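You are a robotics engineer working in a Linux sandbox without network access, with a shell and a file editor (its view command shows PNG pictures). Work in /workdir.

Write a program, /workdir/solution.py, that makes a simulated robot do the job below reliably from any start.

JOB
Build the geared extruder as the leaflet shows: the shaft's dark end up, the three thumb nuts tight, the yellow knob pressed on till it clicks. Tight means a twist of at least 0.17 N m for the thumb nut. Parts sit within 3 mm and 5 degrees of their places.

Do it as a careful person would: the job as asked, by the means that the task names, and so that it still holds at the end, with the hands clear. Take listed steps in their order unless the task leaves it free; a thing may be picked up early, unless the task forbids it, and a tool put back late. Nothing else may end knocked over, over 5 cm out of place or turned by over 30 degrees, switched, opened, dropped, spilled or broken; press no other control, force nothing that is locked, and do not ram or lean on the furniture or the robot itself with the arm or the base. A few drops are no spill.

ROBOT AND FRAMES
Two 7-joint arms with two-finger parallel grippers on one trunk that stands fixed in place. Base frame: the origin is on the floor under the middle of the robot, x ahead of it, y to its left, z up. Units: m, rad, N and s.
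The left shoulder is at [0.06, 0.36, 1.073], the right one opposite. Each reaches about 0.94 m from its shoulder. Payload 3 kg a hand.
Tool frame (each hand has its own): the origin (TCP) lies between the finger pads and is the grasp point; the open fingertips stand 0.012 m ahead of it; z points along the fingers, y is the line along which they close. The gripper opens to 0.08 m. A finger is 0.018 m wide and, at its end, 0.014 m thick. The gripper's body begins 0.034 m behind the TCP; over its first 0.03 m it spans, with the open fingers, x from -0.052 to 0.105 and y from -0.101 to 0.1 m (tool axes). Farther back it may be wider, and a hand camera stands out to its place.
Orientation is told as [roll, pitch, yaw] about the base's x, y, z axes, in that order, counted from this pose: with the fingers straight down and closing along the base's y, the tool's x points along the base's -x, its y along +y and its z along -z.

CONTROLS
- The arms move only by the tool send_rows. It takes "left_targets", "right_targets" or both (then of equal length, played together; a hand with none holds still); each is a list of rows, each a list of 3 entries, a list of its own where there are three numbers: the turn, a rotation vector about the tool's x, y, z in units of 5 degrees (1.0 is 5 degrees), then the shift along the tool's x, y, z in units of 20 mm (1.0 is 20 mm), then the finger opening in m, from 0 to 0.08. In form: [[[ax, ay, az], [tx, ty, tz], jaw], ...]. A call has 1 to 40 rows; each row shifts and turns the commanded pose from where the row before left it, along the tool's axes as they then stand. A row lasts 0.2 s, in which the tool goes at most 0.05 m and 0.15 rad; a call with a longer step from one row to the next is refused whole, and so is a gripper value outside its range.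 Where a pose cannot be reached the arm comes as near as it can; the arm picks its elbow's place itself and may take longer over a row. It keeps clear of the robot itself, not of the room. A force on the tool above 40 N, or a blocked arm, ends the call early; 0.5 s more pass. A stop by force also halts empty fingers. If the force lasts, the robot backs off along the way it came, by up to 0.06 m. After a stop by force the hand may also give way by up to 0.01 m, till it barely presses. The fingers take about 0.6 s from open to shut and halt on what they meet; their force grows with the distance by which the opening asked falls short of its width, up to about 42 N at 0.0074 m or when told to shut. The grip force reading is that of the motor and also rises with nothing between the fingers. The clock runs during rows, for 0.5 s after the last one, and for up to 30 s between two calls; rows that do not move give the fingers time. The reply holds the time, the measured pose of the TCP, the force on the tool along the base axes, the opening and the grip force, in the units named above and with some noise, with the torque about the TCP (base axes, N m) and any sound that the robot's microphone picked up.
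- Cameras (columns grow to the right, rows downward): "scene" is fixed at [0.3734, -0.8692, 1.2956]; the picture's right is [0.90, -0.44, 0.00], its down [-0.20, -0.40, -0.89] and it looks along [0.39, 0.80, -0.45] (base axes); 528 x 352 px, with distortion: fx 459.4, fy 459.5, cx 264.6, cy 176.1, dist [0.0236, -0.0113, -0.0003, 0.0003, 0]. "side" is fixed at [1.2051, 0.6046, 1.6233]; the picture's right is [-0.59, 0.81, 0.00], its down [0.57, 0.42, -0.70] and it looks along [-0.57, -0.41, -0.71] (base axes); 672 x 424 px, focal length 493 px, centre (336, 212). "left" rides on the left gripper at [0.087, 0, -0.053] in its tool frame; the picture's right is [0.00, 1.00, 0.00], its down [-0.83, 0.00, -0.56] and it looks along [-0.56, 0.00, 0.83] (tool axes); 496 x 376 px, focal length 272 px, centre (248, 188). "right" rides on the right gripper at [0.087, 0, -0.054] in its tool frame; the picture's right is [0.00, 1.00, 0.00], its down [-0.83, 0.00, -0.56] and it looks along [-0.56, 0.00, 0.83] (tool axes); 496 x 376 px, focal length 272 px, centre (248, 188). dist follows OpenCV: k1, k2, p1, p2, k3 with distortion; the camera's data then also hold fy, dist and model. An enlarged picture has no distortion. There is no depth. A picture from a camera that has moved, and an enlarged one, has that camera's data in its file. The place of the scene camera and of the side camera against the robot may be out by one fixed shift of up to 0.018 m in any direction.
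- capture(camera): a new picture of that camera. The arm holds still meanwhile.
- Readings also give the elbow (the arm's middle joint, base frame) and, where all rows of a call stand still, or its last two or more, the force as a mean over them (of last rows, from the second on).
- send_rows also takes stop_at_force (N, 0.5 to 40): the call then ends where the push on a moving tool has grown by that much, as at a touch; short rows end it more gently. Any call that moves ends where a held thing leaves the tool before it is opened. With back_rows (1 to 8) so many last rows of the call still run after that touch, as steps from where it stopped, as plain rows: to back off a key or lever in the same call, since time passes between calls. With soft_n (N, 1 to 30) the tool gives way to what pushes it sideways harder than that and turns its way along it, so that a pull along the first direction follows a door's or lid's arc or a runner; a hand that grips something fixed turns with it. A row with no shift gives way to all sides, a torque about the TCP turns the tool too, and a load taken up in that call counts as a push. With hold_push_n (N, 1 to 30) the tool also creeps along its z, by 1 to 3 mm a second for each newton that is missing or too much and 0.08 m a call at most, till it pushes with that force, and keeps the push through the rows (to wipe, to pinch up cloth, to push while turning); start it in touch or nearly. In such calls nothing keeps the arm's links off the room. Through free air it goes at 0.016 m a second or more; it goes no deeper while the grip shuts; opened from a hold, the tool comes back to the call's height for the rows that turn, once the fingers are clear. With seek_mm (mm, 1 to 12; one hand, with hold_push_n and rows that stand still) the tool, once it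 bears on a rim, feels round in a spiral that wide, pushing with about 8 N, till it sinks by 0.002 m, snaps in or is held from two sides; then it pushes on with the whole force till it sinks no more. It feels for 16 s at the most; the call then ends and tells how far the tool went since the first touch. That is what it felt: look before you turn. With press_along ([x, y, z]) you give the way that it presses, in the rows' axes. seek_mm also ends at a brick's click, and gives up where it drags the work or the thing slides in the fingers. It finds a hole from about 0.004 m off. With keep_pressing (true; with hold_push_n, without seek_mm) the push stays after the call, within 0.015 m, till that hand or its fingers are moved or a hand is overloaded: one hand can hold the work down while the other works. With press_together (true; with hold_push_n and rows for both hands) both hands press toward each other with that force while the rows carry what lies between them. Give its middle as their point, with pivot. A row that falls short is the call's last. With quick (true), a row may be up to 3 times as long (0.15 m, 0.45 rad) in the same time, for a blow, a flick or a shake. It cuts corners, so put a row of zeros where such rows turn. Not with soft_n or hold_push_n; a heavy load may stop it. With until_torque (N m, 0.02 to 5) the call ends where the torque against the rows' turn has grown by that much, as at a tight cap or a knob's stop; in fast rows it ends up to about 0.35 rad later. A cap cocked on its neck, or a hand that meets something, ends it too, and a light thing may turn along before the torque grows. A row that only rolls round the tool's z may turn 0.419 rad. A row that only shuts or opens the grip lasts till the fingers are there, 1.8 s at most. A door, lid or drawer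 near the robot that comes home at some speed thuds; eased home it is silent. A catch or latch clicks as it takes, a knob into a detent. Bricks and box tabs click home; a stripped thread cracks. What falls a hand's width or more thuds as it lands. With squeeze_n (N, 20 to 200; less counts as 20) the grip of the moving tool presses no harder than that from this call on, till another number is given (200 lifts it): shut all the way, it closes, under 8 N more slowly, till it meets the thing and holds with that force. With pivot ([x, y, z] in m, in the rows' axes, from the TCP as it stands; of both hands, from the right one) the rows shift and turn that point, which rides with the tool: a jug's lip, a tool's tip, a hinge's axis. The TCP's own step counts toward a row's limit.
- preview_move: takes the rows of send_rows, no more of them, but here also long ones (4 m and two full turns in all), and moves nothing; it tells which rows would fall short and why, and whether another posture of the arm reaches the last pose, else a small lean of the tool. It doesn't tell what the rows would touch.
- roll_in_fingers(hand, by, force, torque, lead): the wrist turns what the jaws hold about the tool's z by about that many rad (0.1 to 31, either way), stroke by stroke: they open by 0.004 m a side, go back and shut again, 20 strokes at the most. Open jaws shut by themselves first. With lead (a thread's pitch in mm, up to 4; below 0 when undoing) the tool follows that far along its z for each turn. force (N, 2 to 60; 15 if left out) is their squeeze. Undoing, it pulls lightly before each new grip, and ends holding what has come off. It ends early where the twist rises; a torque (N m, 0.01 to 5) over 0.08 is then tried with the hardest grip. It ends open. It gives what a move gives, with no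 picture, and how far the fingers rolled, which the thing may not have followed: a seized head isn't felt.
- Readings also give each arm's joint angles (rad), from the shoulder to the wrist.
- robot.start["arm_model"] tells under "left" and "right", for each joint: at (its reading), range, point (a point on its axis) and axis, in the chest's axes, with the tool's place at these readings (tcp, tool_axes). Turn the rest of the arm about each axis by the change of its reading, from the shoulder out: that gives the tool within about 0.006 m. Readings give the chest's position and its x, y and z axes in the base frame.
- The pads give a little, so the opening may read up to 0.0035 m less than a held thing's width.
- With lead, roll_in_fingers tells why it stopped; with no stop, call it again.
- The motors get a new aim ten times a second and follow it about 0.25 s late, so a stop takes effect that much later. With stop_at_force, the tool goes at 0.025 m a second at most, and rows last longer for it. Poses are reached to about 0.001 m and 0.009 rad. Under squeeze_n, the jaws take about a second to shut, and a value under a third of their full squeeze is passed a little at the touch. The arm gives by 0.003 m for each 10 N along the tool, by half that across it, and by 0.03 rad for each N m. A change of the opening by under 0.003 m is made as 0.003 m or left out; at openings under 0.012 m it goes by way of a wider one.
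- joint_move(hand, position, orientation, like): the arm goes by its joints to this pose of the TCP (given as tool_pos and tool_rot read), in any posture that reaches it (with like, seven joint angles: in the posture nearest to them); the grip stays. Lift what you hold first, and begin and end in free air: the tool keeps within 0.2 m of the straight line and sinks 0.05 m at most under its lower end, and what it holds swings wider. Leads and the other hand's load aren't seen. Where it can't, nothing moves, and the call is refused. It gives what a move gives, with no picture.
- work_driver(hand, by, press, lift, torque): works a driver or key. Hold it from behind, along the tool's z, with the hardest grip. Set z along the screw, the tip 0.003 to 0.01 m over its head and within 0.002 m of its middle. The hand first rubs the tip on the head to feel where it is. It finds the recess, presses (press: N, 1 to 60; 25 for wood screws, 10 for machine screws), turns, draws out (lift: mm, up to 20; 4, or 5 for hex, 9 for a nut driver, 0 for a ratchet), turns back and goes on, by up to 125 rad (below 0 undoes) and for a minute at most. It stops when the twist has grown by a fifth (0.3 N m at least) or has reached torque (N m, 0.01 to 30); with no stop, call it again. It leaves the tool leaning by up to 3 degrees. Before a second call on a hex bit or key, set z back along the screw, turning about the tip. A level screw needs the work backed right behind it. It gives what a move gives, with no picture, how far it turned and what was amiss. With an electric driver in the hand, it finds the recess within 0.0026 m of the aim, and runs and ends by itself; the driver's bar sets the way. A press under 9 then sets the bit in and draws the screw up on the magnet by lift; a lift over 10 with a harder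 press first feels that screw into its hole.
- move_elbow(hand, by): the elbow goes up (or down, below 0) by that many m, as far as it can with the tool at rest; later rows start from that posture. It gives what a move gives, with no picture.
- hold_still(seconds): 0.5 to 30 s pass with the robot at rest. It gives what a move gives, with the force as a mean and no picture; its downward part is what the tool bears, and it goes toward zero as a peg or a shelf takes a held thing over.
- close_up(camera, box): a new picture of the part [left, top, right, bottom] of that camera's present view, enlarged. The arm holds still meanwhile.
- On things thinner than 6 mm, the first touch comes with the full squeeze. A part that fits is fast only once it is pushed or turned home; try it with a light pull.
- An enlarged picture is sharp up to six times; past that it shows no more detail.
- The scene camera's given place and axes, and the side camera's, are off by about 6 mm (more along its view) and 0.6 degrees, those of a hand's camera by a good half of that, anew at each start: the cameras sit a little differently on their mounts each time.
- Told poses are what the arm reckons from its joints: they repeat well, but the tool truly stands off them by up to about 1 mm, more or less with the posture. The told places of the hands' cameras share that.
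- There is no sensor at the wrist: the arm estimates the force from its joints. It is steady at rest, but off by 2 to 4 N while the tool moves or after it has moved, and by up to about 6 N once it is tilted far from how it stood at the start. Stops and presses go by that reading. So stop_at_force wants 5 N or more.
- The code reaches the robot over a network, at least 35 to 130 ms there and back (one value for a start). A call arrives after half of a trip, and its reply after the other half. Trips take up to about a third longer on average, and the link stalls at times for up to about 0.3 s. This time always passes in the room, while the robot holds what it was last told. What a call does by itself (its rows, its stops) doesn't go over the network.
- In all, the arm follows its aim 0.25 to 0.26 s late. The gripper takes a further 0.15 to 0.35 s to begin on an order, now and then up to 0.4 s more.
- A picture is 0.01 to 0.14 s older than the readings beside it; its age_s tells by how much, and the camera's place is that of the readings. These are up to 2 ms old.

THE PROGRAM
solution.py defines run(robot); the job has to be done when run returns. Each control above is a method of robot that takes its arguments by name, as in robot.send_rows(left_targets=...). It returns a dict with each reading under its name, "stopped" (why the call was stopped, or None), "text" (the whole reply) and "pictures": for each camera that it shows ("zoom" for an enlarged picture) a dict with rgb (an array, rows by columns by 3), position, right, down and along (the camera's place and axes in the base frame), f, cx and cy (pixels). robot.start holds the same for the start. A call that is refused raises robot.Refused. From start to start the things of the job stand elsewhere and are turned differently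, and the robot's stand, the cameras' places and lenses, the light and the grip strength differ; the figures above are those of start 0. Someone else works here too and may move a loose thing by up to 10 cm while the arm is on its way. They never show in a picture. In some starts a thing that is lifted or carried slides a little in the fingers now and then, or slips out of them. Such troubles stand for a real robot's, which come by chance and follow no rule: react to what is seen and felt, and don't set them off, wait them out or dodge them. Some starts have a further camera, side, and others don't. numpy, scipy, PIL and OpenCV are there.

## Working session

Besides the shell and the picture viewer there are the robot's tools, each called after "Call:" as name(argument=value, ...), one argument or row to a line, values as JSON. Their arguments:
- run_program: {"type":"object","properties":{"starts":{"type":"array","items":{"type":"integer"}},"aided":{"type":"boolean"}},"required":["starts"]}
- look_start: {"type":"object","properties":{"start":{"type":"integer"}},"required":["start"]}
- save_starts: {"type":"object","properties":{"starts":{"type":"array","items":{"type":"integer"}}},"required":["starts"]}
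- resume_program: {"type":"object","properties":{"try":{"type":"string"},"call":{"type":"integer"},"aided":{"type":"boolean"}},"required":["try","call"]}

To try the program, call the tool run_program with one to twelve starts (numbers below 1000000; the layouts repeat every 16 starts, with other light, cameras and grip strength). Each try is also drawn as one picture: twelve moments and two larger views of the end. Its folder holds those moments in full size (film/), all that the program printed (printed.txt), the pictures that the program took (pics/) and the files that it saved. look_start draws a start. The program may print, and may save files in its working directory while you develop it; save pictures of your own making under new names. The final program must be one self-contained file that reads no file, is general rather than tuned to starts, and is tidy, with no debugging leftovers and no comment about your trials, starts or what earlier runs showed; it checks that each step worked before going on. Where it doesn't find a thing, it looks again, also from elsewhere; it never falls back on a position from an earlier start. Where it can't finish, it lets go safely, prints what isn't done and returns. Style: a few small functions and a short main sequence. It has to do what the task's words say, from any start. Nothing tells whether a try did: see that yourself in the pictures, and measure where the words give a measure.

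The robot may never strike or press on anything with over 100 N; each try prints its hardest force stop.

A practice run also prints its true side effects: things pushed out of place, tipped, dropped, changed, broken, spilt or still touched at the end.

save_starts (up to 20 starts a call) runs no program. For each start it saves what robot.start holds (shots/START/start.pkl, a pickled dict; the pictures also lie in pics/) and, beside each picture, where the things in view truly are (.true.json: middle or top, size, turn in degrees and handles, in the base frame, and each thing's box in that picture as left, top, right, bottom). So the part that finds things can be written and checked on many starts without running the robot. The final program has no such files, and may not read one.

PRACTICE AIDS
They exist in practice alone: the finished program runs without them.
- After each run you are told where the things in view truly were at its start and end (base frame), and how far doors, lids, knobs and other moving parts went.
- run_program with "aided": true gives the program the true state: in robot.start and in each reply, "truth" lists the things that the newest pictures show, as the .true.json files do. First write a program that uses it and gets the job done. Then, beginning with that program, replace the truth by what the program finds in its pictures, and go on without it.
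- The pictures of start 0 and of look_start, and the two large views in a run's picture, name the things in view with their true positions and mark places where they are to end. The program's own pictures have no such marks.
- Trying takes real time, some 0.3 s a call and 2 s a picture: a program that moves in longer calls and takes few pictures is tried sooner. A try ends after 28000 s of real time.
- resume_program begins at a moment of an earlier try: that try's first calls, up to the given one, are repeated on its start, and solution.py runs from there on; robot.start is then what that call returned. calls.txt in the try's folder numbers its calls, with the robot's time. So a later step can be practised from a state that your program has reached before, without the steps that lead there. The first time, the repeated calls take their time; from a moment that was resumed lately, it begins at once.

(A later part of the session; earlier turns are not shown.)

```bash
cd /workdir; cat dev/bench.py dev/sight.py
```

```text
from plan import *
from scipy.optimize import least_squares
from dbg import trace  #D

HEADROOM = .085
CUBE = np.array(list(product((-1, 1), repeat=3)))
COARSE = (4, 4, 3, 3, 2, 2, 1, 1, 1, .5, .5, .5, .25, .25, .25, .12, .12)
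FINE = COARSE[5:]
LEANS = np.array([pose(turn=a * Z) @ pose(turn=p * Y) @ FINGERS_DOWN for a, p in product(np.radians(range(0, 360, 15)), np.radians(range(-20, 56, 5)))])
JOLTS = [pose(side * .8 * MM * axis) for axis in (X, Y, Z) for side in (1, -1)]
Hold = namedtuple("Hold", "arm thing offset width")


class Trouble(Exception):
    pass


class Thing:
    def __init__(self, kind, T):
        self.kind, self.T, self.seat, self.failures = kind, T, None, 0

    @property
    def middle(self):
        return apply(self.T, self.kind.shape.middle)

    def extent(self, margin):
        return (apply(self.T, self.kind.cloud[::7])[:, None] + margin * CUBE).reshape(-1, 3)


@cache
def fingers(jaw):
    return shape_of(*[box(*(spans * [[1], [side], [1]] / MM).ravel()) for spans in hand_boxes(jaw)[:len(FINGER) + 1] for side in (1, -1)], spacing=50)


def lookouts(arm, target, distance):
    tools = LEANS.copy()
    cameras = tools @ arm.mount
    tools[:, :3, 3] = target - distance * cameras[:, :3, 2] - cameras[:, :3, 3]
    return tools[arm.strain(tools) < np.inf]


class Bench:
    def __init__(self, robot):
        self.arms = [Arm(robot, "left"), Arm(robot, "right")]
        self.arm, self.base, self.heading, self.hold = None, None, None, None
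        self.things, self.decoys, self.surveys = [], [], 0

    @property
    def board(self):
        return self.base.T if self.heading is None else pose(self.base.T[:3, 3], self.heading)

    def missing(self, kind):
        return kind.count - sum(t.kind is kind for t in self.things)

    def mounted(self, kind):
        return next(t for t in self.things if t.kind is kind and t.seat)

    def standing(self, without=None):
        return [t for t in [self.base, *self.things] if t is not without and not (self.hold and t is self.hold.thing)]

    def room(self, near, without=None):
        return Room(self.board, self.standing(without), near)

    def neighbours(self, thing):
        shapes = [(t.kind.shape, t.T) for t in self.standing(thing)] + [(shape, self.board) for shape in FIXTURES]
        return [(shape, T) for shape, T in shapes if norm(apply(T, shape.middle) - thing.middle) < 1.5 * shape.radius + thing.kind.shape.radius]

    def move_base(self, T):
        for thing in self.things:
            if thing.seat:
                thing.T = T @ inv(self.base.T) @ thing.T
        self.base.T = T

    def aloft(self, arm, tool):
        points = hand_corners(arm.jaw)
        if self.hold and self.hold.arm is arm:
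            points = np.vstack([points, apply(self.hold.offset, self.hold.thing.kind.cloud)])
        floor = self.base.T[2, 3] + HEADROOM if self.base else .9
        return raised(tool, max(0, floor - apply(tool, points)[:, 2].min()))

    def fly(self, arm, goal, jaw=None):
        way = [self.aloft(arm, T) for T in [arm.aim, *arm.path(arm.aim, goal, .06)]]
        rise, drop = (arm.path(A, B, .04) if norm(A - B) > .005 else [] for A, B in ((arm.aim, way[0]), (way[-1], goal)))
        pace = 1 if self.hold else 3
        rows = arm.rows(rise + way[:1], pace)
        arm.jaw = jaw or arm.jaw
        stopped = arm.send(rows + arm.rows(way[1:] + way[-1:] * bool(drop) + drop + [goal] * 3, pace), quick=pace > 1)
        if stopped:
            raise Trouble(stopped)

    def park(self, arm):
        if arm.side * arm.tool[1, 3] < .5 or arm.tool[0, 3] > .65:
            self.fly(arm, arm.posed([.62, .55 * arm.side, 1.02], -Z, np.clip(arm.posture(arm.tool)[2], -2.4, .8)))
        if arm.is_twisted:
            arm.untwist()

    def travel(self, arm, goal, jaw=None):
        for other in self.arms:
            if other is not arm or arm.is_twisted and not self.hold:
                self.park(other)
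        self.arm = arm
        self.fly(arm, goal, jaw)

    def view(self, arm, points):
        picture = arm.picture(points)
        view = View(picture, camera_pose(picture) @ arm.trim)
        view.tool = camera_pose(picture) @ inv(arm.mount)
        view.blockers = [(fingers(arm.width), view.tool)]
        if self.hold:
            view.blockers.append((self.hold.thing.kind.shape, view.tool @ self.hold.offset))
        return view

    def look(self, arm, goal, points, jaw=None):
        high = self.aloft(arm, goal)
        step = .42 * norm((high @ arm.mount)[:3, 3] - points.mean(0)) * unit(goal[:3, 1] * (1, 1, 0))
        aside = min(pose(step) @ high, pose(-step) @ high, key=lambda T: min(arm.strain(T), 3) + norm((T - arm.aim)[:3, 3]))
        views = []
        for tool in (aside, goal):
            self.travel(arm, tool, jaw)
            views.append(self.view(arm, points))
        return views

    def measure(self, thing, views, spread, reach=(0, 0, 0), guesses=None, blurs=FINE):
        def best(starts, blurs):
            return max((fit(views, shape, T, spread, blurs, others, thing.T[:3, 3]) for T in starts), key=lambda found: found[1])

        shape, others = thing.kind.shape, self.neighbours(thing) if thing is not self.base else ()
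        guesses = [T @ phase for T in guesses or [thing.T] for phase in thing.kind.phases]
        T, score = best([T for _, T in ranked(views, shape, guesses, reach, .6 * MM, others)[:3]], blurs)
        if score < .6:
            T, score = best([T] + [jolt @ T for jolt in JOLTS], FINE[-5:])
        trace(thing, views, T, score, others)  #D
        return T, score

    def calibrate(self, arm):
        tools = lookouts(arm, self.base.middle, .2)
        tools = tools[(self.room(self.base.middle).clearance(tools, .08, .03) > .025) & ((tools @ arm.mount)[:, 2, 2] < -.7)]
        chosen = [tools[np.argmin(arm.posture(tools)[2])]]
        while len(chosen) < 5:
            apart = np.min([norm((tools - T)[:, :3, 0], axis=1) + 2 * norm((tools - T)[:, :3, 2], axis=1) for T in chosen], 0)
            chosen.append(tools[np.argmax(apart - .2 * arm.strain(tools))])
        chosen.sort(key=lambda T: arm.posture(T)[2], reverse=bool(arm.posture(arm.tool)[2] > -.8))
        sights = []
        for tool in chosen:
            self.travel(arm, tool)
            view = self.view(arm, self.base.extent(.006))
            T, score = self.measure(self.base, [view], (.006, .03), blurs=COARSE)
            if score > .5:
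                sights.append((view.T, inv(view.T) @ T))

        def misses(x):
            seen = [camera @ pose(x[:3], x[3:6]) @ base for camera, base in sights]
            mean = nudged(self.base.T, x[6:])
            return np.concatenate([np.r_[(T - mean)[:3, 3] / .0005, turn_of(T @ inv(mean)) / .002] for T in seen] + [x[:3] / .003, x[3:6] / .006])

        x = least_squares(misses, np.zeros(12), x_scale=MM, loss="soft_l1").x
        print('  calibration', arm.name, x[:3] / MM, np.degrees(x[3:6]), 'base', x[6:9] / MM, np.degrees(x[9:]), 'rms', misses(x)[:-6].reshape(-1, 6).std(0) * np.repeat([.5, .115], 3))  #D
        arm.trim = arm.trim @ pose(x[:3], x[3:6])
        self.move_base(nudged(self.base.T, x[6:]))
from bench import *
from scipy.ndimage import gaussian_filter, maximum_filter
from dbg import keep_views  #D

STATIONS = np.arange(-.455, .46, .13)
CELL, CHANCE, SURE = 1.5 * MM, .35, .74
Sighting = namedtuple("Sighting", "weight score T")


def overhead(bench, x, y, z, arm=None):
    arm = arm or bench.arms[int(y <= 0)]
    bench.travel(arm, pose((x, y, z), .14 * Y) @ FINGERS_DOWN, .08)
    return arm


def patch(x0, x1, y, width):
    return np.array(list(product((x0, x1), (y - width / 2, y + width / 2), (.75,))))


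def level(x0, x1, y0, y1, z):
    return np.stack(np.broadcast_arrays(*np.meshgrid(np.arange(x0, x1, CELL / MM), np.arange(y0, y1, CELL / MM)), z), -1) * MM


def find_base(bench):
    for y in (-.05, .05, -.2, .2):
        view = bench.view(overhead(bench, .71, y, 1.04), patch(.68, .92, y, .46))
        guesses = [pose((.8, y, .8), a * Z) for a in np.radians(range(-120, -59, 6))]
        starts = ranked([view], BASE.shape, guesses, (.1, .2, 0), 3 * MM)[:3]
        T, score = max((fit([view], BASE.shape, T, (.006, .006, .01, .01, .01, .1), COARSE) for _, T in starts), key=lambda found: found[1])
        trace(Thing(BASE, T), [view], T, score)  #D
        if score > .5:
            return Thing(BASE, T)
    raise Trouble("the extruder base is not in sight")


def scan(bench):
    views = []
    x, aside = ((.71, 0), (.74, .045), (.68, -.045))[bench.surveys % 3]
    for y in sorted(STATIONS + bench.base.T[1, 3] + aside, key=lambda y: (y < 0, -abs(y))):
        arm = overhead(bench, x, y, 1.04)
        views += [bench.view(arm, patch(x0, x1, y, .3)) for x0, x1 in ((.6, .8), (.76, .97))]
    bench.surveys += 1
    return views


def spots_of(kind, views, floor):
    clue = seen = 0
    for view in views:
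        uv = view.project(floor + 4 * MM * Z).astype(np.float32)
        flat = cv2.remap(view.log, uv, None, cv2.INTER_LINEAR, borderMode=cv2.BORDER_REPLICATE)
        slope = (cv2.Sobel(flat, -1, 1, 0) + 1j * cv2.Sobel(flat, -1, 0, 1)) / 8
        energy = (abs(slope) ** 2).sum(2)
        soft = energy + .06 ** 2
        corner = gaussian_filter(energy / soft, 3) - abs(gaussian_filter((slope ** 2).sum(2) / soft, 3))
        clue, seen = clue + corner * view.holds(uv, 8) * np.sqrt(kind.likeness(flat)), seen + view.holds(uv, 8)
    clue = gaussian_filter(clue * (seen > 1) / np.maximum(seen, 1), kind.shape.radius / 3 / CELL)
    peaks = (clue == maximum_filter(clue, 11)) & (clue > 0)
    return floor[peaks][np.argsort(-clue[peaks])]


def sighting(bench, views, kind, T, blurs, lean=.15, bonus=1):
    others = bench.neighbours(Thing(kind, T))
    T, score = fit(views, kind.shape, T, (.003, .003, .003, lean, lean, .1), blurs, others)
    cloud = apply(inv(bench.board) @ T, kind.cloud)
    sunk = max(depth_in(BOARD[1][None], cloud).max(), TABLE_TOP * MM - cloud[:, 2].min(), cloud[:, 1].max() - LEAFLET)
    colours = np.vstack([v.colours(kind.shape, T) for v in views])
    likeness = kind.likeness(colours.mean(0)) if len(colours) else 0
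    score *= np.clip(2.5 - sunk / .0025, 0, 1) * min(1, likeness / .2)
    length = np.mean([v.outline(kind.shape, T, others)[3].sum() for v in views])
    return Sighting(bonus * (score - CHANCE) * length * likeness ** .5, score, T)


def likeliest(sightings):
    return max(sightings, key=lambda s: (s.score > CHANCE, s.weight))


def best_fit(bench, views, kind, guesses, reach):
    blurs = [blur for blur in COARSE if .5 <= blur <= max(1, kind.shape.radius / .011)]
    rough = ranked(views[:3], kind.rough, guesses, (reach, reach, .0105), max(reach / 12, kind.shape.radius / 25))
    rough = [T for _, T in rough[:10]] + [T for _, T in rough[10:] if tilt_of(T) < .1][:1]
    phased = [ranked(views[:3], kind.shape, T @ kind.phases, (.002, .002, .002), .6 * MM)[0] for T in rough]
    guesses = [T for _, T in sorted(phased, key=lambda found: -found[0])]
    upright = [sighting(bench, views, kind, T, blurs, .001, 1.15) for T in [T for T in guesses if tilt_of(T) < .1][:1]]
    return likeliest(upright + [sighting(bench, views, kind, T, blurs) for T in guesses[:4]])


def locate(bench, views, kind, spot, reach):
    guesses = pose(spot) @ kind.attitudes
    upright = best_fit(bench, views, kind, guesses[abs(guesses[:, 2, 2]) > .99], reach)
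    return upright if upright.score > SURE else best_fit(bench, views, kind, guesses, reach)


def end_darkness(view, T):
    facing = unit(apply(inv(T), view.T[:3, 3]) * (1, 1, 0))
    uv = view.project(apply(T, (np.outer((49, 51, 56.5, 58.5), Z) + 3.9 * facing) * MM))
    u, v = np.rint(uv).astype(int).T
    return view.log[v, u].sum(1) @ (1, 1, -1, -1) if view.holds(uv).all() else 0


def examine(bench, thing, views):
    spot = np.r_[thing.middle[:2], max(apply(thing.T, thing.kind.cloud)[:, 2].min(), bench.base.T[2, 3] + BOARD_TOP * MM)]
    found = locate(bench, views, thing.kind, spot, .009)
    for jolt in [*JOLTS, *JOLTS] if found.score < SURE else ():
        found = likeliest([found, sighting(bench, views, thing.kind, jolt @ found.T, (.25, .25, .25, .25, .5))])
    if thing.kind is SHAFT:
        return found._replace(T=max(found.T, found.T @ pose(SHAFT.height * Z) @ FLIP, key=lambda T: sum(end_darkness(v, T) for v in views)))
    return found


def views_round(bench, thing):
    x, y, _ = thing.middle
    arm, x = bench.arms[int(y <= 0)], min(x, .76)
    stands = [(x - .1, y - .07), (x, y), (x - .1, y + .07)]
    return [bench.view(overhead(bench, *stand, max(bench.base.T[2, 3] + .12, thing.middle[2] + .13), arm), thing.extent(.016))
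            for stand in stands[::1 if arm.tool[1, 3] < y else -1]]


def clashes(bench, thing):
    core = .3 * thing.middle + .7 * apply(thing.T, thing.kind.cloud)
    inside = [depth_in(t.kind.shape.planes, apply(inv(t.T), core)).max(0) > 0 for t in bench.standing(thing) if t.kind not in (BASE, COVER)]
    return np.any([np.zeros(len(core)), *inside], 0).mean() > .6 or any(norm(thing.middle - point) < .01 for point in bench.decoys)


def inspect(bench, thing):
    views = views_round(bench, thing)
    found = examine(bench, thing, views)
    keep_views(thing, views, found, 0, bench.neighbours(thing))  #D
    thing.T = found.T
    return found.score > .45 and found.weight > 12 and not clashes(bench, thing)


def is_taken(bench, point):
    on_floor = point[2] < bench.base.T[2, 3] - .01
    return on_floor and any(norm((apply(t.T, t.kind.cloud) - point)[:, :2], axis=1).min() < .006 for t in bench.standing())


def sightings(bench, kind, views, spots, rounds):
    for _ in range(rounds):
        spots, found = [spot for spot in spots if not is_taken(bench, spot)], []
        while spots and len(found) < kind.count + 5 and sum(s.score > SURE - .04 and tilt_of(s.T) < .2 for s in found) < bench.missing(kind):
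            spot = spots.pop(0)
            near = sorted((v for v in views if v.holds(v.project(spot), 10)), key=lambda v: norm(v.project(spot) - v.centre))[:4]
            if near:
                found.append(locate(bench, near, kind, spot, kind.shape.radius))
        yield from sorted(found, key=lambda s: -s.weight)


def on_board(bench, kind, views):
    doubtful = []
    for s in sightings(bench, kind, views, spots_of(kind, views, apply(bench.board, level(-520, 520, -200, 152, BOARD_TOP))), 5):
        if s.score > .45:
            yield s
        else:
            doubtful.append(s)
    yield from [s for s in sorted(doubtful, key=lambda s: -s.score) if s.score > .28][:5]


def on_assembly(bench, kind):
    views = views_round(bench, bench.base)
    floors = [spots_of(kind, views, apply(bench.base.T, level(-85, 50, -55, 55, z))) for z in (5, 25, 45)]
    yield from (s for s in sightings(bench, kind, views, [*chain(*zip(*floors))], 3) if s.score > .42)


def survey(bench):
    views = scan(bench)
    keep_views(bench.base, views)  #D
    for kind in KINDS:
        for s in chain(on_board(bench, kind, views), on_assembly(bench, kind)) if bench.missing(kind) else ():
            thing = Thing(kind, s.T)
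            if not is_taken(bench, thing.middle) and not clashes(bench, thing) and inspect(bench, thing):
                bench.things.append(thing)
                if not bench.missing(kind):
                    break
```

```bash
cd /workdir; cat dev/work.py
```

```text
from sight import *
from dbg import note, tell  #D

Seat = namedtuple("Seat", "kind at entry drops host straddle tight", defaults=(None, None, None))
STEPS = [Seat(BEARING, (0, 0, -6), 0, (4.2,), None, 0),
         Seat(SHAFT, (0, 0, -6), 1, (0,)),
         Seat(GEAR, (0, 0, 1), SHAFT_TOP, (0, 3, 6), SHAFT),
         Seat(PINION, (-35, 0, 1), 21, (0, 2, 4)),
         Seat(ROLLER, (0, 0, 17), SHAFT_TOP, (0, 3, 6, 10), SHAFT),
         Seat(SLEEVE, (0, 0, 28), SHAFT_TOP, (0, 3, 6), SHAFT),
         Seat(SPACER, (-62, 0, 0), POST_TOP, (0, 3, 6)),
         Seat(IDLER, (24, 0, 0), POST_TOP, (0, 3, 6)),
         Seat(BEARING, (19.7, 0, 18.4), 27.9, (7.7,), IDLER, 9.5),
         Seat(COVER, (0, 0, 36.6), POST_TOP, (0, 2, 4)),
         Seat(BEARING, (0, 0, 39.6), SHAFT_TOP, (4,), SHAFT, 10.5, 54.3),
         *[Seat(NUT, (*at, 45.6), POST_TOP, (6,)) for at in POSTS],
         Seat(KNOB, (0, 0, 48.5), SHAFT_TOP, (0,), SHAFT, 0, 51.5)]
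THREAD_PITCH, FIRST_TURN, LOBE = MM, np.radians(-55), np.radians(30)
NUT_SQUEEZE, TWIST = 34, .22
RUB = np.c_[np.tile(ring(10), (2, 1)), np.zeros(20)] * np.interp(range(20), (1, 4, 15, 18), (0, 1.4 * MM, 1.4 * MM, 0))[:, None]
POKES = np.array([pose(turn=pitch * Y + roll * X) @ FINGERS_DOWN @ pose((8 * MM * np.clip(pitch / .1, -1, 1), 0, -FINGERTIP))
                  for pitch, roll in product(np.radians((0, 2, -2, 4, -4, 7, -7, 10, -10)), np.radians((0, 1.5, -1.5, 3, -3)))])


def nearest(poses, T):
    return poses[np.argmin(norm((poses - T)[:, :3, :3], axis=(1, 2)))]


def heading_of(T):
    return np.arctan2(T[1, 0], T[0, 0])


def sideways(v):
    return v * (1, 1, 0)


def seat_pose(bench, seat):
    spin = 0
    if seat.kind is PINION:
        gear = heading_of(inv(bench.base.T) @ bench.mounted(GEAR).T)
        spin = ((np.pi - gear) * len(GEAR.spins) - np.pi) / len(PINION.spins)
    return bench.base.T @ pose(np.array(seat.at) * MM, spin * Z)


def seat_goals(bench, seat):
    goals = np.vstack([raised(seat_pose(bench, seat) @ seat.kind.spins, h * MM) for h in seat.drops])
    return goals, np.repeat(np.linspace(0, 1.4, len(seat.drops)) ** 2, len(seat.kind.spins)), FIRST_TURN if seat.kind is NUT else 0


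def plan_move(bench, thing, T, goals, costs, twist=0):
    here, there = (bench.room(apply(P, thing.kind.shape.middle), thing) for P in (T, goals[0]))
    return best_plan(bench.arms, thing.kind, alike(thing.kind, T), here, goals, costs, there, twist)


def free_spot(bench, thing):
    spots = apply(bench.board, np.array([(x, -152, TABLE_TOP) for x in range(-200, 201, 10)]) * MM)
    taken = np.vstack([*(apply(t.T, t.kind.cloud) for t in bench.standing(thing)), *bench.decoys])
    space = norm(spots[:, None, :2] - taken[:, :2], axis=2).min(1)
    return spots[np.argmax(np.minimum(space, .06 + thing.kind.shape.radius) - .05 * abs(spots[:, 1] - thing.middle[1]))]


def plan_to_table(bench, thing, spot):
    kind = thing.kind
    top = thing.T[:3, 2] * (np.sign(thing.T[2, 2]) if kind.reversible else 1)
    tilt, squared = np.arccos(np.clip(top[2], -1, 1)), pose(turn=-np.radians(kind.grips[0].heading) * Z)
    leans = {share * kind.tipping: 9 * share ** 2 for share in (.8, .55, .3, 0) if share == 0 or tilt > .3}
    if tilt > 2.1:
        leans.update({lean: 8 + 3 * lean for lean in (1.35, 1.6, 1.72, 1.84)})
    elif tilt > .5 and unit(top[:2])[0] > -.8:
        leans[tilt] = 10
    goals, costs = [], []
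    for (lean, cost), side in product(leans.items(), (1, -1)):
        poses = pose(spot) @ rotations(24) @ kind.resting(pose(turn=side * lean * Y) @ squared)
        if cost > 8:
            cost = cost + 8 * (1 + unit(poses[:, :2, 2])[:, 0])
        elif len(kind.spins) == 1:
            cost = cost + 1 - poses[:, :3, 0] @ bench.base.T[:3, 0]
        goals += list(poses)
        costs += list(cost + np.zeros(24))
    return plan_move(bench, thing, thing.T, np.array(goals), np.array(costs))


def plan_to_fetch(bench, thing, spot):
    points = apply(thing.T, thing.kind.shape.points)
    foot = pose(np.r_[thing.middle[:2], points[:, 2].min()])
    points = apply(inv(foot), points) / MM
    radius, height = norm(points[:, :2], axis=1).max(), points[:, 2].max()
    lump = Kind("lump", (0, 0, 0), tube(radius, 0, height), grips=[(0, 0, 0, .7 * height, 2 * radius, 0)])
    plan = best_plan(bench.arms, lump, foot @ lump.spins, bench.room(thing.middle, thing), pose(spot) @ lump.spins, 0, bench.room(spot, thing))
    if plan:
        inside = inv(plan.start) @ thing.T
        return plan._replace(grasp=plan.grasp._replace(tool=inv(inside) @ plan.grasp.tool), start=thing.T, goal=plan.goal @ inside)


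def choose_plan(bench, thing, seat):
    direct = plan_move(bench, thing, thing.T, *seat_goals(bench, seat))
    if direct and direct.cost < 7:
        return direct, True
    spot = free_spot(bench, thing)
    later, first = plan_move(bench, thing, pose(spot, bench.base.T[:3, :3]), *seat_goals(bench, seat)), plan_to_table(bench, thing, spot)
    print('   costs', [p and round(float(p.cost), 1) for p in (direct, later, first)])  #D
    if direct and not (first and later and later.cost + first.cost / 2 + 2 < direct.cost):
        return direct, True
    first = first or plan_to_fetch(bench, thing, spot)
    if not first:
        raise Trouble("no way to take it")
    return first, False


def best_goal(bench, goals, costs, twist=0, like=None):
    """The goal that the held part is brought to most easily, or None."""
    arm, thing, offset, width = bench.hold
    tools = goals @ inv(offset)
    costs = costs + effort(arm, tools, .55, twist) + (0 if like is None else 4 * norm((tools - like)[:, :3, :3], axis=(1, 2)))
    k = bench.room(goals[0, :3, 3]).cheapest(tools, width + 2 * GAP, costs, 60, .2 * MM)[1]
    return None if k is None else goals[k]


def height_over(arm, goal):
    return (arm.tool - goal)[2, 3]


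def glide(arm, goal, careful=(0,), lean=np.zeros(3), force=8):
    poses, left = [], max(1e-6, (arm.aim - goal)[2, 3])
    while left > 0:
        left -= MM if any(-3 * MM < left - h < 5 * MM for h in careful) else 4 * MM
        poses.append(pose((Z + lean) * max(left, 0)) @ goal)
    stopped = arm.send(arm.rows(poses), stop_at_force=force)
    if not stopped and norm((arm.tool - goal)[:2, 3]) > 4 * MM:
        raise Trouble("the arm does not get there")
    return stopped


def line_up(arm, goal, height, lean=np.zeros(3)):
    for left in height + MM * np.arange(7, 1, -1):
        T = pose((Z + lean) * left) @ goal
        if glide(arm, T, ()) or norm((arm.tool - T)[:2, 3]) < .25 * MM:
            break
    note(arm, 'lined %d' % round((left - height) / MM), T)  #D


def rise(arm, height, force=20):
    return arm.move(raised(arm.aim, height), step=.004, stop_at_force=force)


def is_held(bench):
    return bench.hold.arm.width > bench.hold.width - .0045


def check_grip(bench):
    if not is_held(bench):
        raise Trouble("it is not in the fingers")


def above(tool, jaw, room):
    heights = np.arange(.04, .13, .015)
    clear = room.clearance(np.array([raised(tool, h) for h in heights]), jaw) > .004
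    return raised(tool, max(heights[1:][~clear[:-1]], default=heights[0]))


def pick(bench, thing, plan):
    arm, grasp, room = plan.arm, plan.grasp, bench.room(thing.middle, thing)
    wide = min(.08, grasp.width + .04)
    views = bench.look(arm, above(plan.start @ grasp.tool, wide, room), thing.extent(.008), wide)
    T, score = bench.measure(thing, views, (.002, .002, .001, .02, .02, .1), (.006, .006, 0))
    if score < .3:
        raise Trouble("it is not where it was")
    thing.T, thing.seat, start = T, None, nearest(alike(thing.kind, T), plan.start)
    tool = start @ grasp.tool
    jaws = np.minimum(.08, grasp.width + 2 * GAP + np.arange(4) * 2 * MM)
    arm.jaw = float(max(jaws, key=lambda jaw: min(room.clearance(tool[None], jaw)[0], 2 * MM) + jaw / 100))
    arm.move(raised(tool, max(.03, height_over(arm, tool) - .01)))
    glide(arm, tool)
    note(arm, 'at grasp', tool)  #D
    if height_over(arm, tool) > 2.5 * MM:
        raise Trouble("the fingers cannot get round it")
    miss = apply(inv(arm.tool), tool[:3, 3]) * (1, 0, 1)
    arm.grip(0, squeeze_n=200)
    bench.hold = Hold(arm, thing, pose(miss) @ inv(grasp.tool), np.clip(arm.width + .0035, .0075, grasp.width))
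    rise(arm, .02, 25)
    note(arm, 'lifted', tool)  #D
    check_grip(bench)


def check_hold(bench):
    arm, thing, offset, _ = bench.hold
    check_grip(bench)
    thing.T = arm.tool @ offset
    view = bench.view(arm, thing.extent(.008))
    swings = [view.tool @ pose(.008 * Z, angle * Y) @ pose(-.008 * Z) @ offset for angle in np.radians((0, -8, 8, -18, 18))]
    thing.T = swings[0]
    T, score = bench.measure(thing, [view], (.0004, .04), (.0015,) * 3, [raised(T, h * MM) for T in swings for h in range(-9, 7, 3)])
    print('   in hand', (inv(view.tool) @ T - offset)[:3, 3] / MM, np.degrees(turn_of(inv(view.tool) @ T @ inv(offset))))  #D
    if score < .3:
        raise Trouble("it sits badly in the fingers")
    thing.T, bench.hold = T, bench.hold._replace(offset=inv(view.tool) @ T)


def release(bench, opening=2 * GAP):
    arm, thing, offset, width = bench.hold
    thing.T, bench.hold = arm.tool @ offset, None
    arm.grip(width + opening)
    rise(arm, .03, 15)


def set_down(bench, goal):
    arm, _, offset, _ = bench.hold
    bench.travel(arm, raised(goal, .025) @ inv(offset))
    glide(arm, raised(goal, -.0005) @ inv(offset))
    note(arm, 'set down', goal @ inv(offset))  #D
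    check_grip(bench)
    release(bench, .012)


def track_base(bench, views):
    base = bench.base.T
    fixed = [t for t in bench.things if t.seat and t.kind in (IDLER, COVER)]
    whole = joined([(t.kind.shape, inv(base) @ t.T) for t in [bench.base, *fixed]])
    others = [(t.kind.shape, t.T) for t in bench.standing(bench.base) if t not in fixed and norm(t.middle - bench.base.middle) < .09]
    for reach, turns in ((.005, [0]), (.03, range(-12, 13, 3))):
        start = ranked(views, whole, [base @ pose(turn=np.radians(a) * Z) for a in turns], (reach, reach, 0), max(.6 * MM, reach / 20), others)[0][1]
        poses, scores = zip(*(fit([view], whole, start, (.002, .002, .0004, .004, .004, .02), FINE, others) for view in views))
        if np.mean(scores) > .42:
            break
        trace(bench.base, views, poses[-1], np.mean(scores), others, whole)  #D
    else:
        raise Trouble("the base is not where it was")
    for view, T in zip(views, poses):
        view.shift(poses[-1] @ inv(T))
    trace(bench.base, views, poses[-1], np.mean(scores), others, whole)  #D
    bench.move_base(poses[-1])
    for thing in fixed:
        thing.T = fit(views, thing.kind.shape, thing.T, (.0003, .0003, .0001, .002, .002, .01), FINE[3:], bench.neighbours(thing))[0]


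def look_at_base(bench, arm, tool, jaw=None):
    views = bench.look(arm, bench.aloft(arm, tool), bench.base.extent(.004), jaw)
    track_base(bench, views)
    return views


def offset_of(bench, host, point):
    """How far a mounted part has carried this point of the base's frame to the side."""
    nominal = apply(inv(pose(np.array(host.seat.at) * MM)), np.array(point) * MM)
    return sideways(apply(host.T, nominal) - apply(bench.base.T, np.array(point) * MM))


def lean_of(bench, seat, views):
    if not seat.host:
        return np.zeros(3)
    host = bench.mounted(seat.host)
    T, score = bench.measure(host, views, (.0002, .03) if seat.host is SHAFT else (.0005, .01))
    host.T = T if score > .35 else host.T
    return offset_of(bench, host, (*seat.at[:2], seat.entry)) / (seat.entry * MM)


def feel_round(arm, depths, axis, wobble):
    centre, turns = arm.aim, np.sqrt(np.arange(1, 29) / 3.5)
    spiral = np.c_[.9 * MM * turns * np.cos(2 * np.pi * turns), .9 * MM * turns * np.sin(2 * np.pi * turns), wobble * np.sin(np.arange(28))]
    arm.press(9)
    for stretch, depth in zip(np.split(spiral, 7), depths):
        note(arm, 'feel', centre)  #D
        if arm.tool[2, 3] < depth:
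            return True
        arm.press(6, [pose((x, y, (arm.aim - centre)[2, 3])) @ turned(centre, angle, axis) for x, y, angle in stretch])
    if arm.tool[2, 3] > depths[-1]:
        arm.move(raised(centre, height_over(arm, centre) + .3 * MM))
        return False
    return True


def slide_down(bench, goal, entry, lean):
    arm, thing, offset, _ = bench.hold
    tool, slack = goal @ inv(offset), np.clip(.55 * entry, .8 * MM, 2 * MM)
    wobble = {PINION: .25, IDLER: .02, COVER: .02}.get(thing.kind, 0)
    line_up(arm, tool, entry, lean)
    for _ in range(4):
        glide(arm, raised(tool, -.4 * MM), (0, entry), lean)
        note(arm, 'slid', tool)  #D
        check_grip(bench)
        depths = np.maximum(arm.tool[2, 3] - 3 * MM, tool[2, 3] + slack * np.array([.6, .6, 1, 1, 1, 1, 1]))
        if arm.tool[2, 3] > depths[0] and not feel_round(arm, depths, goal[:3, 3], wobble):
            return False
        if height_over(arm, tool) < slack:
            return True
        tool = pose(-(Z + lean) * height_over(arm, tool)) @ arm.tool
    return False


def insert(bench, goal, seat):
    arm = bench.hold.arm
    for _ in range(3):
        views = look_at_base(bench, arm, goal @ inv(bench.hold.offset))
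        lean = lean_of(bench, seat, views)
        check_hold(bench)
        goal = best_goal(bench, *seat_goals(bench, seat), like=arm.aim)
        if goal is None:
            raise Trouble("it has turned in the fingers")
        height = (inv(bench.base.T) @ goal)[2, 3]
        rest = seat.tight * MM if seat.tight else height
        target = pose((rest - height) * Z + lean * rest) @ goal
        print('   lean', lean * seat.entry, 'drop %.1f' % (height / MM - seat.at[2]))  #D
        bench.travel(arm, bench.aloft(arm, target @ inv(bench.hold.offset)))
        if slide_down(bench, target, seat.entry * MM - rest, lean) or seat.entry == 0:
            return
        if rise(arm, .02, 15) and is_held(bench):
            return
    raise Trouble("it does not slide on")


def fasten(bench, seat):
    arm, thing, offset, _ = bench.hold
    axis = (arm.tool @ offset)[:3, 3]
    if seat.kind is NUT:
        arm.press(4, [turned(arm.tool, a, axis) for a in np.linspace(0, FIRST_TURN, 12)])
        note(arm, 'started', seat_pose(bench, seat) @ inv(offset))  #D
    if seat.tight:
        centre = seat_pose(bench, seat)[:3, 3] + offset_of(bench, bench.mounted(COVER), seat.at)
        arm.move(pose(sideways(centre - axis) * (seat.kind is BEARING)) @ arm.tool)
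        arm.shove(27, 9 * MM if seat.kind is BEARING else 0)
        note(arm, 'shoved', pose(centre - (arm.tool @ offset)[:3, 3]) @ arm.tool)  #D
    release(bench)


def misfit(bench, thing, seat):
    """How far a part stands beside its seat and above it, and its tilt."""
    T = inv(bench.base.T) @ thing.T
    T = T @ pose(thing.kind.height * Z) @ FLIP if thing.kind.reversible and T[2, 2] < 0 else T
    off = T[:3, 3] - np.array(seat.at) * MM
    turn = abs(heading_of(T)) if len(thing.kind.spins) == 1 else 0
    return norm(off[:2]), off[2], max(tilt_of(T), turn)


def is_started(bench, thing, seat):
    beside, proud, tilt = misfit(bench, thing, seat)
    room = (seat.entry - seat.at[2] + 2.5) * MM if seat.straddle is not None or seat.kind is NUT else 2.4 * MM
    return beside < 3.5 * MM and -2.4 * MM < proud < room and tilt < .25


def look_at_seat(bench, thing, seat):
    arm, home = bench.arm, seat_pose(bench, seat)
    if not seat.kind.reversible and len(seat.kind.spins) > 1:
        home = home @ pose(turn=heading_of(inv(home) @ thing.T) * Z)
    thing.T, thing.seat = home, seat
    views = look_at_base(bench, arm, pose(home[:3, 3], arm.aim[:3, :3]), .07)
    guesses = [raised(thing.T, h * MM) for h in np.arange(0, seat.entry - seat.at[2] + 2, 3)]
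    thing.T, score = bench.measure(thing, views, (.001, .001, .003, .05, .05, .1), (.003, .003, .0015), guesses)
    print('   seated at', (inv(bench.base.T) @ thing.T)[:3, 3] / MM - seat.at)  #D
    if score < .45 or not is_started(bench, thing, seat):
        raise Trouble("it is not in its place")
    return misfit(bench, thing, seat)[1]


def plan_push(bench, thing, seat):
    top = raised(seat_pose(bench, seat), thing.kind.height)
    tools = (top @ rotations(48)[:, None] @ POKES).reshape(-1, 4, 4)
    room, rolled = bench.room(top[:3, 3], thing), (tools[:, 2, 1] / .03) ** 2
    options = [(*room.cheapest(raised(tools, 2.5 * MM), seat.straddle * MM, effort(arm, tools, .15) + rolled, 60, .2 * MM), arm) for arm in bench.arms]
    cost, k, arm = min(options, key=lambda option: option[0])
    if k is None:
        raise Trouble("no way to press it")
    print('   push', arm.name, 'cost %.1f' % cost, 'pitch %.0f roll %.1f' % (np.degrees(np.arcsin(tools[k][2, 0])), np.degrees(tools[k][2, 1])), 'stretch %.3f' % arm.posture(tools[k])[0])  #D
    return arm, inv(bench.base.T) @ tools[k]


def push_home(bench, thing, seat, force):
    arm, local = plan_push(bench, thing, seat)
    views = look_at_base(bench, arm, bench.base.T @ local, .07)
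    thing.T = bench.measure(thing, views, (.001, .03))[0]
    host = bench.mounted(IDLER if seat.host is IDLER else COVER) if seat.host else None
    tool = pose(offset_of(bench, host, seat.at) if host else np.zeros(3)) @ bench.base.T @ local
    astray = thing.middle - apply(tool @ inv(local), np.array(seat.at) * MM + thing.kind.shape.middle)
    arm.grip(seat.straddle * MM, squeeze_n=20)
    landing, tip = pose(astray - .5 * MM * Z) @ tool, max(0, (seat.entry - seat.at[2]) * MM - thing.kind.height - astray[2])
    line_up(arm, landing, tip + MM)
    glide(arm, landing, (0, tip))
    note(arm, 'landed', tool)  #D
    arm.press(12, [arm.aim] * 2 + [pose(swing - share * sideways(astray)) @ arm.aim for swing, share in zip(RUB, [.3, .6] + [1] * len(RUB))])
    note(arm, 'rubbed', tool)  #D
    arm.shove(force, height_over(arm, tool) / 2)
    note(arm, 'pushed', tool)  #D
    arm.move(raised(arm.aim, .04), step=.008)


def widest_stroke(bench, thing, seat):
    home, room, best = seat_pose(bench, seat), bench.room(thing.middle, thing), (-np.inf,)
    for pitch, arm in product(PITCHES[abs(PITCHES) < .55], bench.arms):
        deep = [g for g in grasps_of(NUT, NUT.grips[0], pitch) if apply(g.tool, FINGERTIP * Z)[2] < 7 * MM]
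        for grasp in deep[:6]:
            tools = home @ rotations(36) @ grasp.tool
            free = arm.strain(tools) < .6
            if free.any():
                free[free] = room.clearance(tools[free], grasp.width + 8 * MM) > 1.5 * MM
            for last in range(36):
                steps = min(np.argmin(np.r_[np.roll(free, -last), False]) - 1, 23)
                merit = steps - grasp.cost - (pitch / .25) ** 2
                if merit > best[0]:
                    best = merit, arm, grasp, (last + steps) * LOBE / 3, steps * LOBE / 3
    return best[1:]


def stroke(arm, first, axis, angle, jaw):
    sweep = [turned(first, a, axis) for a in np.linspace(0, -angle, int(angle / .28) + 2)]
    for arm.jaw, poses in ((0., sweep[1:]), (jaw, sweep[-2::-1])):
        stopped = arm.send([STILL + [arm.jaw]] + arm.rows(poses, 3), quick=True, squeeze_n=NUT_SQUEEZE, steer=False)
        if not arm.jaw and arm.width < NUT.grips[0].width * MM - .0055:
            raise Trouble("the fingers missed the nut")
        if stopped and arm.jaw:
            arm.move(first)


def bears_twist(arm, first, axis, jaw):
    arm.grip(0, squeeze_n=NUT_SQUEEZE)
    before = arm.reading[arm.name + '_wrist_torque']  #D
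    stopped = arm.send(arm.rows([turned(first, a, axis) for a in np.linspace(0, -LOBE, 16)]), until_torque=TWIST)
    note(arm, 'twist %s > %s' % (before, arm.reading[arm.name + '_wrist_torque']), first)  #D
    arm.grip(jaw)
    return stopped


def screw_down(bench, thing, seat):
    arm, grasp, start, span = widest_stroke(bench, thing, seat)
    print('   strokes', arm.name, 'span %.0f' % np.degrees(span), 'pitch %.0f' % np.degrees(np.pi - tilt_of(grasp.tool)), grasp.tool[:3, 3] / MM)  #D
    jaw, phases = grasp.width + .008, []
    look_at_base(bench, arm, seat_pose(bench, seat) @ pose(turn=start * Z) @ grasp.tool, jaw)
    for _ in range(40):
        home = seat_pose(bench, seat)
        thing.T[:2, 3] = home[:2, 3]
        thing.T, score = bench.measure(thing, [bench.view(arm, thing.extent(.008))], (.0004, .0004, .002, .01, .01, .2), (0, 0, .003))
        proud, turn = (thing.T - home)[2, 3], (start - heading_of(inv(home) @ thing.T)) % LOBE
        tell('nut', proud / MM, np.degrees(turn), score, (thing.T - home)[:2, 3] / MM, arm)  #D
        if score < .3:
            raise Trouble("the nut is not on its post")
        phases.append(turn * 2 * np.pi / LOBE)
        first, angle = home @ pose(turn=(start - turn) * Z) @ grasp.tool, max(LOBE, (span - turn) // LOBE * LOBE)
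        glide(arm, first)
        arm.aim = first
        if len(phases) > 2 and np.cos(np.diff(phases[-3:])).min() > .3:
            bears_twist(arm, first, home[:3, 3], jaw)
            return rise(arm, .03)
        for _ in range(int(np.clip(proud / THREAD_PITCH * 2 * np.pi / angle, 1, 4)) - 1):
            stroke(arm, first, home[:3, 3], angle, jaw)
        stroke(arm, first, home[:3, 3], max(1.5 * LOBE, angle - LOBE / 2), jaw)
        track_base(bench, [bench.view(arm, bench.base.extent(.004))])
    raise Trouble("the nut turns without getting tight")


def finish(bench, thing, seat, clicks):
    proud = look_at_seat(bench, thing, seat)
    if seat.kind is NUT:
        screw_down(bench, thing, seat)
        proud = look_at_seat(bench, thing, seat)
    for force in (28, 33, 37, 37) if seat.straddle is not None else ():
        if proud > MM or seat.kind is KNOB and clicks == sum(arm.clicks for arm in bench.arms):
            push_home(bench, thing, seat, force)
            proud = look_at_seat(bench, thing, seat)
    if proud > 2.4 * MM:
        raise Trouble("it stands %.0f mm proud" % (proud / MM))


def bring(bench, thing, seat):
    for _ in range(5):
        plan, direct = choose_plan(bench, thing, seat)
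        tell('plan', plan, direct, bench, thing)  #D
        pick(bench, thing, plan)
        if direct:
            insert(bench, plan.goal, seat)
            return fasten(bench, seat)
        set_down(bench, plan.goal)
        if tilt_of(plan.goal) > .1 and not inspect(bench, thing):
            break
    raise Trouble("it does not come to stand upright")


def put_aside(bench):
    arm, thing, offset, _ = bench.hold
    spot, held = pose(free_spot(bench, thing)), thing.kind.resting(arm.tool @ offset)
    goals = np.vstack([spot @ rotations(24) @ T for T in (thing.kind.resting(np.eye(4)), held)])
    goal = best_goal(bench, goals, np.repeat((0, 10), 24), like=arm.aim)
    set_down(bench, spot @ held if goal is None else goal)


def let_go(bench):
    if bench.hold and is_held(bench):
        put_aside(bench)
    if bench.hold:
        arm, thing, offset, _ = bench.hold
        thing.T, bench.hold = arm.tool @ offset, None
        thing.T[2, 3] = bench.base.T[2, 3] + BOARD_TOP * MM
    for arm in bench.arms:
        if arm.jaw < arm.width - .002:
            arm.grip(arm.width + .004)


def find_again(bench, thing):
    thing.seat, before = None, thing.middle
    if not inspect(bench, thing):
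        return bench.things.remove(thing)
    thing.failures = thing.failures + 1 if norm(thing.middle - before) < .003 else 0
    if thing.failures > 2:
        bench.things.remove(thing)
        bench.decoys.append(thing.middle)


def next_part(bench, seat):
    for _ in range(2):
        if bench.missing(seat.kind):
            survey(bench)
        loose = [t for t in bench.things if t.kind is seat.kind and not t.seat]
        if loose:
            return min(loose, key=lambda t: norm(t.middle - seat_pose(bench, seat)[:3, 3]))
        bench.decoys.clear()
    raise Trouble("it is not in sight")


def mount(bench, seat, tries=6):
    thing, clicks = None, sum(arm.clicks for arm in bench.arms)
    for _ in range(tries):
        try:
            let_go(bench)
            if thing in bench.things:
                find_again(bench, thing)
            thing = next_part(bench, seat)
            if not is_started(bench, thing, seat):
                bring(bench, thing, seat)
            return finish(bench, thing, seat, clicks)
        except Trouble as trouble:
            print("The %s: %s." % (seat.kind.name, trouble))
    raise Trouble("the %s could not be mounted" % seat.kind.name)


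def get_ready(bench):
    bench.base = find_base(bench)
    for arm in bench.arms[::-1]:
        bench.calibrate(arm)
    bench.heading = bench.base.T[:3, :3]
    survey(bench)
```

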